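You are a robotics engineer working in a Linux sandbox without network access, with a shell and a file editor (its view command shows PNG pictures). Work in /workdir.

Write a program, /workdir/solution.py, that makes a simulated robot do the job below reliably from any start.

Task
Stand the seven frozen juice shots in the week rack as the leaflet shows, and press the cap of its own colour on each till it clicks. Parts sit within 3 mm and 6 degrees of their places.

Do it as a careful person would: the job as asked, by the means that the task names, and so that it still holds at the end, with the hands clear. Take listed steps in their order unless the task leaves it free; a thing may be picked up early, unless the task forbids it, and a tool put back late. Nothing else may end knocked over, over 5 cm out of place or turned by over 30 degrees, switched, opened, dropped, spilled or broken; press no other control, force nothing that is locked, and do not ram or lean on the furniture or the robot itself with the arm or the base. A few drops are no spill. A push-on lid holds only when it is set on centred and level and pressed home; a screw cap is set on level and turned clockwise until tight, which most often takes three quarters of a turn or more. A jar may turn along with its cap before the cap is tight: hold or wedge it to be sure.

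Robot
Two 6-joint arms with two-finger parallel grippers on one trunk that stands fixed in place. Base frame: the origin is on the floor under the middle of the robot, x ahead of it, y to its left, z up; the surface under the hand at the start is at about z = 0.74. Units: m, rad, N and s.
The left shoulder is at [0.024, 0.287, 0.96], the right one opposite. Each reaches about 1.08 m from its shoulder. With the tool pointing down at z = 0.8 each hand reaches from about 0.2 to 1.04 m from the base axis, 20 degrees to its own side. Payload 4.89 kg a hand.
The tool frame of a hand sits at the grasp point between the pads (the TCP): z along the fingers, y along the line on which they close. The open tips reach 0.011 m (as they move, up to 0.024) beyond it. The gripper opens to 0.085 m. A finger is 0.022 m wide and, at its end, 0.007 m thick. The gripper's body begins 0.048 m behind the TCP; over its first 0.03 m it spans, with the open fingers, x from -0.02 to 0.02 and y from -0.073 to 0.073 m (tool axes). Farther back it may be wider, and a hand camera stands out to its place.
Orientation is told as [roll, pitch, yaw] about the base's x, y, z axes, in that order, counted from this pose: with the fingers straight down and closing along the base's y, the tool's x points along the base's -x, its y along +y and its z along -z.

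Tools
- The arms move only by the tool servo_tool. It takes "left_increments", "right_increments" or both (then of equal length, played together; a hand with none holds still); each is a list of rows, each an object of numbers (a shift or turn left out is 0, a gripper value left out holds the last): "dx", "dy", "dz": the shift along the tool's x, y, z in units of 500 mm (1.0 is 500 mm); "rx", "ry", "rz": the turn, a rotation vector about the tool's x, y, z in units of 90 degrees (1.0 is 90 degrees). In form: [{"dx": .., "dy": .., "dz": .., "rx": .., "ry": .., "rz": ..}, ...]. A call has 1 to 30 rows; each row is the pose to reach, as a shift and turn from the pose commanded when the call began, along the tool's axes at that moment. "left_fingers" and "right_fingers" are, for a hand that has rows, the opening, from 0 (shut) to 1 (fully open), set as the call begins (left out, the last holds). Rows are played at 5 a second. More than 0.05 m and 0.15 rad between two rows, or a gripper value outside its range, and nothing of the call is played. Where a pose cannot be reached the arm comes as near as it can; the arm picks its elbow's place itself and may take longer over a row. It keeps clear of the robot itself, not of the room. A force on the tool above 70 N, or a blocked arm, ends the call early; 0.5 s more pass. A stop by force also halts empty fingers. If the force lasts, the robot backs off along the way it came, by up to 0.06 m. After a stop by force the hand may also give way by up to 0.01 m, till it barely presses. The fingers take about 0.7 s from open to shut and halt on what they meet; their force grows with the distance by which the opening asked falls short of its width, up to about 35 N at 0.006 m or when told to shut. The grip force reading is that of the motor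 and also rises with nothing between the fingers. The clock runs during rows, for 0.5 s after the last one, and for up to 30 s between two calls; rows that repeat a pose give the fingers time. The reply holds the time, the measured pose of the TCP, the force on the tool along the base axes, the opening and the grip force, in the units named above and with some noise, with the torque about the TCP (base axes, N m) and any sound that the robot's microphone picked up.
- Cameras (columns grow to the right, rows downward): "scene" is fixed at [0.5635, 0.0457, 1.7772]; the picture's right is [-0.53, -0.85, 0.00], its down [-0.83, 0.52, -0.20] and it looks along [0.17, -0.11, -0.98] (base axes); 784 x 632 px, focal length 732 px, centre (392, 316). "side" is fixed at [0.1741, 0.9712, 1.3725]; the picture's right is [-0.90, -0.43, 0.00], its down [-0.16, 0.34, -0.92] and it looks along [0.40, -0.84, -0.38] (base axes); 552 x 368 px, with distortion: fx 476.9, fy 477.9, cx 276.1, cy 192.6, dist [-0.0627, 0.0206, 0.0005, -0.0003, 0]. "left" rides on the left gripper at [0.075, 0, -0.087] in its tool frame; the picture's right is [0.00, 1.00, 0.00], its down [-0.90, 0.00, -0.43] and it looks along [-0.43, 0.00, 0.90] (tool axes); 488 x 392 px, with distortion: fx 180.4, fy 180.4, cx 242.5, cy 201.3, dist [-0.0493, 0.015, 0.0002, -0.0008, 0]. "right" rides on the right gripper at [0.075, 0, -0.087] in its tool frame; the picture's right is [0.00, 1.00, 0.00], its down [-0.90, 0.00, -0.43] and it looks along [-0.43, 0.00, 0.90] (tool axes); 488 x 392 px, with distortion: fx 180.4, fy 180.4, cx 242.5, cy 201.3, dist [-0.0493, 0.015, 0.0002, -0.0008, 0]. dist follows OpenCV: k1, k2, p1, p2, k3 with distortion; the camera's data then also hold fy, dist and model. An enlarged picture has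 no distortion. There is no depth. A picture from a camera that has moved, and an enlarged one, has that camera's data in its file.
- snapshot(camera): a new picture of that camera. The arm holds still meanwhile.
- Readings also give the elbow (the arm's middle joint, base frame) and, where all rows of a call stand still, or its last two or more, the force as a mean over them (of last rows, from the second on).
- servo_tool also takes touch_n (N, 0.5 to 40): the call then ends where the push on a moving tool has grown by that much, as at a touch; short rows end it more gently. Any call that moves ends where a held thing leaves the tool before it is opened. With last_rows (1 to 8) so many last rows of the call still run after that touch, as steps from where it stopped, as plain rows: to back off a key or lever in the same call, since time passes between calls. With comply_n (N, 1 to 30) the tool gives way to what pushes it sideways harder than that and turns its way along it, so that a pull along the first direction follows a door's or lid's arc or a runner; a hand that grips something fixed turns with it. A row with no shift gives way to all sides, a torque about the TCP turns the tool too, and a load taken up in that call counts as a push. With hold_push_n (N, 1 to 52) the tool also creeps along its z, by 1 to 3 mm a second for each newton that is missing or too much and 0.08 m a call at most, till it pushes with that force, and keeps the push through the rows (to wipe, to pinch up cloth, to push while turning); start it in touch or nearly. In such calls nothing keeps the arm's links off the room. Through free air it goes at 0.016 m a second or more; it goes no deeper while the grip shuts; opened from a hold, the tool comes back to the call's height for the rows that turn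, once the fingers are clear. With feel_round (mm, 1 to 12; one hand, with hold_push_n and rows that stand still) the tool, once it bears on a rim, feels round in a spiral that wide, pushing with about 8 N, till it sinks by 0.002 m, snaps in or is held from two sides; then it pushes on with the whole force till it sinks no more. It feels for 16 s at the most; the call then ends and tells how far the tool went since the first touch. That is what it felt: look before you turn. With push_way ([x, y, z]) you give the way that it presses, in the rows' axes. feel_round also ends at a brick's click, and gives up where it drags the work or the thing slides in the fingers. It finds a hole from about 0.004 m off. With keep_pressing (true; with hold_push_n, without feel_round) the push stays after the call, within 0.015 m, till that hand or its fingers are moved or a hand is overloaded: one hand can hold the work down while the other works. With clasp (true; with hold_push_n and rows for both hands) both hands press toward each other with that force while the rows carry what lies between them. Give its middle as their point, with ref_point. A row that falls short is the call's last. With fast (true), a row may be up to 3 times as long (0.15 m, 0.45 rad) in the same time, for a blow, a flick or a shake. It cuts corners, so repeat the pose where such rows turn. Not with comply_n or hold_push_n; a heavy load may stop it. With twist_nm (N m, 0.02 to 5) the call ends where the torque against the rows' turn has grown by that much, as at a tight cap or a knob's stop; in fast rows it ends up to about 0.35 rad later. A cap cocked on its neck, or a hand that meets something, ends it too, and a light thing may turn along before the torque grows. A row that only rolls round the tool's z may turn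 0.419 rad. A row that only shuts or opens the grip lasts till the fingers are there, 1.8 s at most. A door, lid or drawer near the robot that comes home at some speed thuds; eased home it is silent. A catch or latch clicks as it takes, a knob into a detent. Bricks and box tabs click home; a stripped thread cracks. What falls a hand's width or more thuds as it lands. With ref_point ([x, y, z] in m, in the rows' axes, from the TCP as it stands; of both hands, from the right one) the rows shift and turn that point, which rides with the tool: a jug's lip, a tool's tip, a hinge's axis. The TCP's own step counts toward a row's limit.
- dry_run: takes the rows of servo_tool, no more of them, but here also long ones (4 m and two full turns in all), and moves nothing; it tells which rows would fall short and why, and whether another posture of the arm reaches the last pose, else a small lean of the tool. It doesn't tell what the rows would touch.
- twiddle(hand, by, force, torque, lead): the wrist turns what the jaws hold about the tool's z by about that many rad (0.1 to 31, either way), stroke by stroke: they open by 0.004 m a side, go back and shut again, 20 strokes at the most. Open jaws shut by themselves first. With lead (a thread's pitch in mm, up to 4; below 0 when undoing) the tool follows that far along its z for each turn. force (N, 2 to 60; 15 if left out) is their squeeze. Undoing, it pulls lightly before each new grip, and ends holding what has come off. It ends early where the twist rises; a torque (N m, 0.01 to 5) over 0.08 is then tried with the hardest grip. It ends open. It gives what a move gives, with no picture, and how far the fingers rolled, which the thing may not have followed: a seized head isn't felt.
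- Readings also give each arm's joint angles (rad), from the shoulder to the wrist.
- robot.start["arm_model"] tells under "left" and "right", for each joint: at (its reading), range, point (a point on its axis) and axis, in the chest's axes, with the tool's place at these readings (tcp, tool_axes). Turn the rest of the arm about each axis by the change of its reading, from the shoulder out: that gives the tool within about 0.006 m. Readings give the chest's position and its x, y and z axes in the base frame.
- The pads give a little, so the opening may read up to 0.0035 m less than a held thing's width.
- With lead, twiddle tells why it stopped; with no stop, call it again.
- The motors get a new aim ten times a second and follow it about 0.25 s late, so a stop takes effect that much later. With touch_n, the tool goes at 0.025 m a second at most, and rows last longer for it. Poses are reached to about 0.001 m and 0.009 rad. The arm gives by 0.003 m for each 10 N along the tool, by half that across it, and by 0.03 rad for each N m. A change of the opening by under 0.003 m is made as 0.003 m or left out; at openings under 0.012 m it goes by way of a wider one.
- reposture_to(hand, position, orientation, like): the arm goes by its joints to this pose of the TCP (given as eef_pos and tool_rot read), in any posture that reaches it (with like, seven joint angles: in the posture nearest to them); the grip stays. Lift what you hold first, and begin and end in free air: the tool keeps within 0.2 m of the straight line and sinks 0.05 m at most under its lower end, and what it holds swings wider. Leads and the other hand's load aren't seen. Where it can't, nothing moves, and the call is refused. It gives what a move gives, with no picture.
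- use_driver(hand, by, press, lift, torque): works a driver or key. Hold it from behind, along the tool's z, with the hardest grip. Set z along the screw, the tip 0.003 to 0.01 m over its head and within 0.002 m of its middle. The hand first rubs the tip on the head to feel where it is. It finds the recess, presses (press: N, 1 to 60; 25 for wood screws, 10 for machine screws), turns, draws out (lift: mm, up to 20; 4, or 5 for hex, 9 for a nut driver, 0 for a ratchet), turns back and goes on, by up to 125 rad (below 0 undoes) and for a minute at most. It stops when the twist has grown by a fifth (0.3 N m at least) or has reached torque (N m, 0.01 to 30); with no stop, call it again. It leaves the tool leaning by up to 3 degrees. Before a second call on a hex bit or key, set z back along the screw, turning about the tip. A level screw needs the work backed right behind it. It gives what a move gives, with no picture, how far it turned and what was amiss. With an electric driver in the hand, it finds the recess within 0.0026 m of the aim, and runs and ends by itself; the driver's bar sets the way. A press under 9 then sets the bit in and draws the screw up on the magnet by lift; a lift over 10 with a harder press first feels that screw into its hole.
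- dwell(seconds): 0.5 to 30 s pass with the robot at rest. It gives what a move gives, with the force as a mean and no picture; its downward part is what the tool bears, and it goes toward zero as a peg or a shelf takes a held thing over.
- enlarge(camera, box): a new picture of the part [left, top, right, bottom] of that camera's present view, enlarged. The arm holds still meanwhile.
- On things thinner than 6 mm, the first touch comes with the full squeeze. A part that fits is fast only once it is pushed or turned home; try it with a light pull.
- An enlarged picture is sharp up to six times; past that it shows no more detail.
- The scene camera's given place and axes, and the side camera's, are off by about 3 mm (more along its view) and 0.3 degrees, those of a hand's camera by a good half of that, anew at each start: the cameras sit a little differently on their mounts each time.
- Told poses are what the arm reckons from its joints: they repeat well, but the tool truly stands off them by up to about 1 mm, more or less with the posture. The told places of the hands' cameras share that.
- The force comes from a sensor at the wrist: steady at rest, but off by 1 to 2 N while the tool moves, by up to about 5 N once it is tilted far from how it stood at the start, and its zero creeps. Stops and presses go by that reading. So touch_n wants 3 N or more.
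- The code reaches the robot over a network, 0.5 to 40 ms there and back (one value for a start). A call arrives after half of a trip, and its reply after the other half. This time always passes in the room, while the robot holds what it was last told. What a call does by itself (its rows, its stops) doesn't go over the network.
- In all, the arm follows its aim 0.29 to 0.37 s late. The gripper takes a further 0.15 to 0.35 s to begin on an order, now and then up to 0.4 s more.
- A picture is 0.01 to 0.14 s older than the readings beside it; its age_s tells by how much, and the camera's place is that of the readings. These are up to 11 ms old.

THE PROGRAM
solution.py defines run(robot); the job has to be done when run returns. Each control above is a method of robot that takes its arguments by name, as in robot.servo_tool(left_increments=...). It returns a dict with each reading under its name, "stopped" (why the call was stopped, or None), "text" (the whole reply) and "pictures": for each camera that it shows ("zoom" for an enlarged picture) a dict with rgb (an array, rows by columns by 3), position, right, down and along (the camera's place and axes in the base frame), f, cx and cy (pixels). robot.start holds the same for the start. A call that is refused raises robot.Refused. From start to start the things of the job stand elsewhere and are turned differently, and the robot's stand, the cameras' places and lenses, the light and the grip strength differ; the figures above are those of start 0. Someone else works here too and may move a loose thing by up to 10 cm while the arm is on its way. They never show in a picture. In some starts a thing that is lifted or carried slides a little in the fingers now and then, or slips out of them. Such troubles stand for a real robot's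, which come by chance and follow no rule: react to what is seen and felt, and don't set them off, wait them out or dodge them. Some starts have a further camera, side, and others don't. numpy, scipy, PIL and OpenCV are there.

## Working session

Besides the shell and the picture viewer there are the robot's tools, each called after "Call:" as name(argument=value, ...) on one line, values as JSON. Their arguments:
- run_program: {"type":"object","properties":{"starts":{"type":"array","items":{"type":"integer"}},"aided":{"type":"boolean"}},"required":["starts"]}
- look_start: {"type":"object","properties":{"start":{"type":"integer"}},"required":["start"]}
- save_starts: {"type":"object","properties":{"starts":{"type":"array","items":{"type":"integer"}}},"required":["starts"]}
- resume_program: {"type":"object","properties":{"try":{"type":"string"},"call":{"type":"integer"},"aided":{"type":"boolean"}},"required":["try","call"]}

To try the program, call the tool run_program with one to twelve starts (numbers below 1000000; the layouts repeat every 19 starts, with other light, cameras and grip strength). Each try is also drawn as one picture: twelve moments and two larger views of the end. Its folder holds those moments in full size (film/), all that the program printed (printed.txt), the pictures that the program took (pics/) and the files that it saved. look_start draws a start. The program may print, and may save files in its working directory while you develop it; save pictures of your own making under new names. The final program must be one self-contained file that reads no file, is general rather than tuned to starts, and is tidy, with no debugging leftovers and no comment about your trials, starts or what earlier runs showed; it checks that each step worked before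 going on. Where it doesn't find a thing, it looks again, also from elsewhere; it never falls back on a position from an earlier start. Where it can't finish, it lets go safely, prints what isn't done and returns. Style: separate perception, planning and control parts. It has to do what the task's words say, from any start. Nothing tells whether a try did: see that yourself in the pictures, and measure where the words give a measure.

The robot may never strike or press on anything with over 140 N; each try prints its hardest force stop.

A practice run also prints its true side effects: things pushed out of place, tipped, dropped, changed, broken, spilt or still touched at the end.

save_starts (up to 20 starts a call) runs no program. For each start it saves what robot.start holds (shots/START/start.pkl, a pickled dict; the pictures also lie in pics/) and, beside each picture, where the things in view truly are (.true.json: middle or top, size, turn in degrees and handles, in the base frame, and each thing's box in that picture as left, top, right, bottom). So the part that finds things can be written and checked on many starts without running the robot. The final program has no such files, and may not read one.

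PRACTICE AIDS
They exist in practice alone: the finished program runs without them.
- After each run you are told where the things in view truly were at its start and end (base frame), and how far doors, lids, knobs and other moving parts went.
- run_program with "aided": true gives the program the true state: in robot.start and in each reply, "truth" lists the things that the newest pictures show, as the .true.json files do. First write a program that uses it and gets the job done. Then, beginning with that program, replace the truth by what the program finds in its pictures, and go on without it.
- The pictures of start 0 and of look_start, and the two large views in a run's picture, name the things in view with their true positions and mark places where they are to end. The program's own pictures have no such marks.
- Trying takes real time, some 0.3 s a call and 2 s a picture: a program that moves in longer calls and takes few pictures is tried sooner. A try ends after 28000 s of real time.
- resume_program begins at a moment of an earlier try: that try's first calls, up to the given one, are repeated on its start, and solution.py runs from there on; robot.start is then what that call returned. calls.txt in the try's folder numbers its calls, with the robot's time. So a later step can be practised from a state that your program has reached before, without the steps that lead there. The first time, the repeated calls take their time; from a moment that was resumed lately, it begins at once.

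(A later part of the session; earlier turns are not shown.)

```bash
cd /workdir && cmp solution.py dev/final_038.py && echo same && python -m py_compile solution.py && echo compiles && wc -l solution.py && ls runs | tail -5
```

```text
same
compiles
2111 solution.py
039_start2028
039_start2029
039_start2030
039_start2031
039_start2032
```

```bash
cd /workdir && ls runs/039_start2032 | head -20; grep -nE "open\(|truth|pickle|imwrite|\.save\(" solution.py | head
```

```text
calls.txt
film
film.png
pics
printed.txt
solution.py
```

View /workdir/runs/039_start2032/film.png

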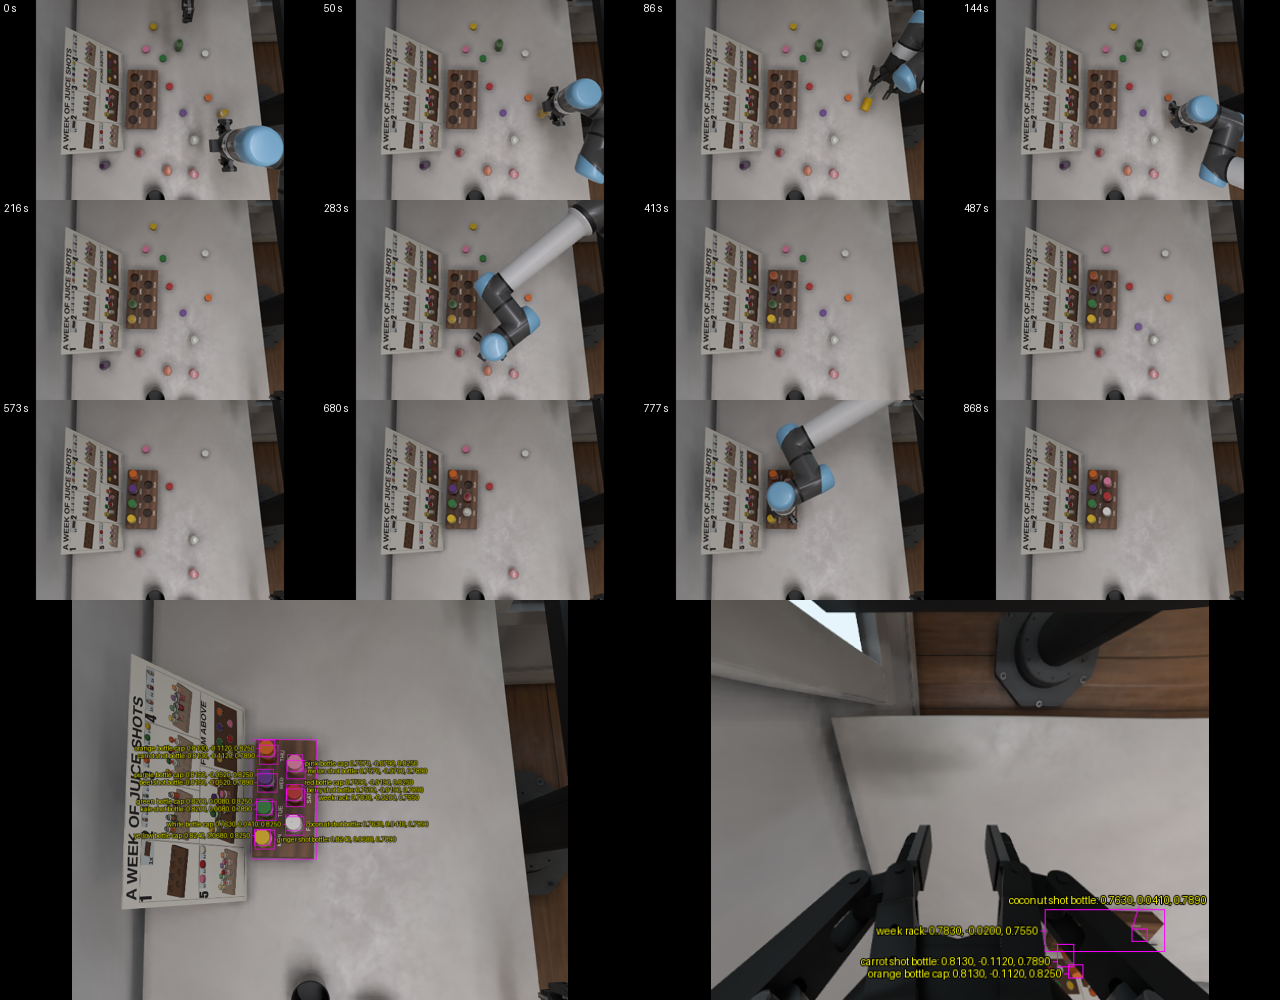

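```bash
cd /workdir && cmp solution.py runs/039_start2032/solution.py && echo "same as last tried"; tail -15 runs/039_start2032/printed.txt
```

```text
same as last tried
yellow bottle: it slipped out of the fingers
purple cap: it is not where it should be
All seven shots stand in the rack with their caps on.
```

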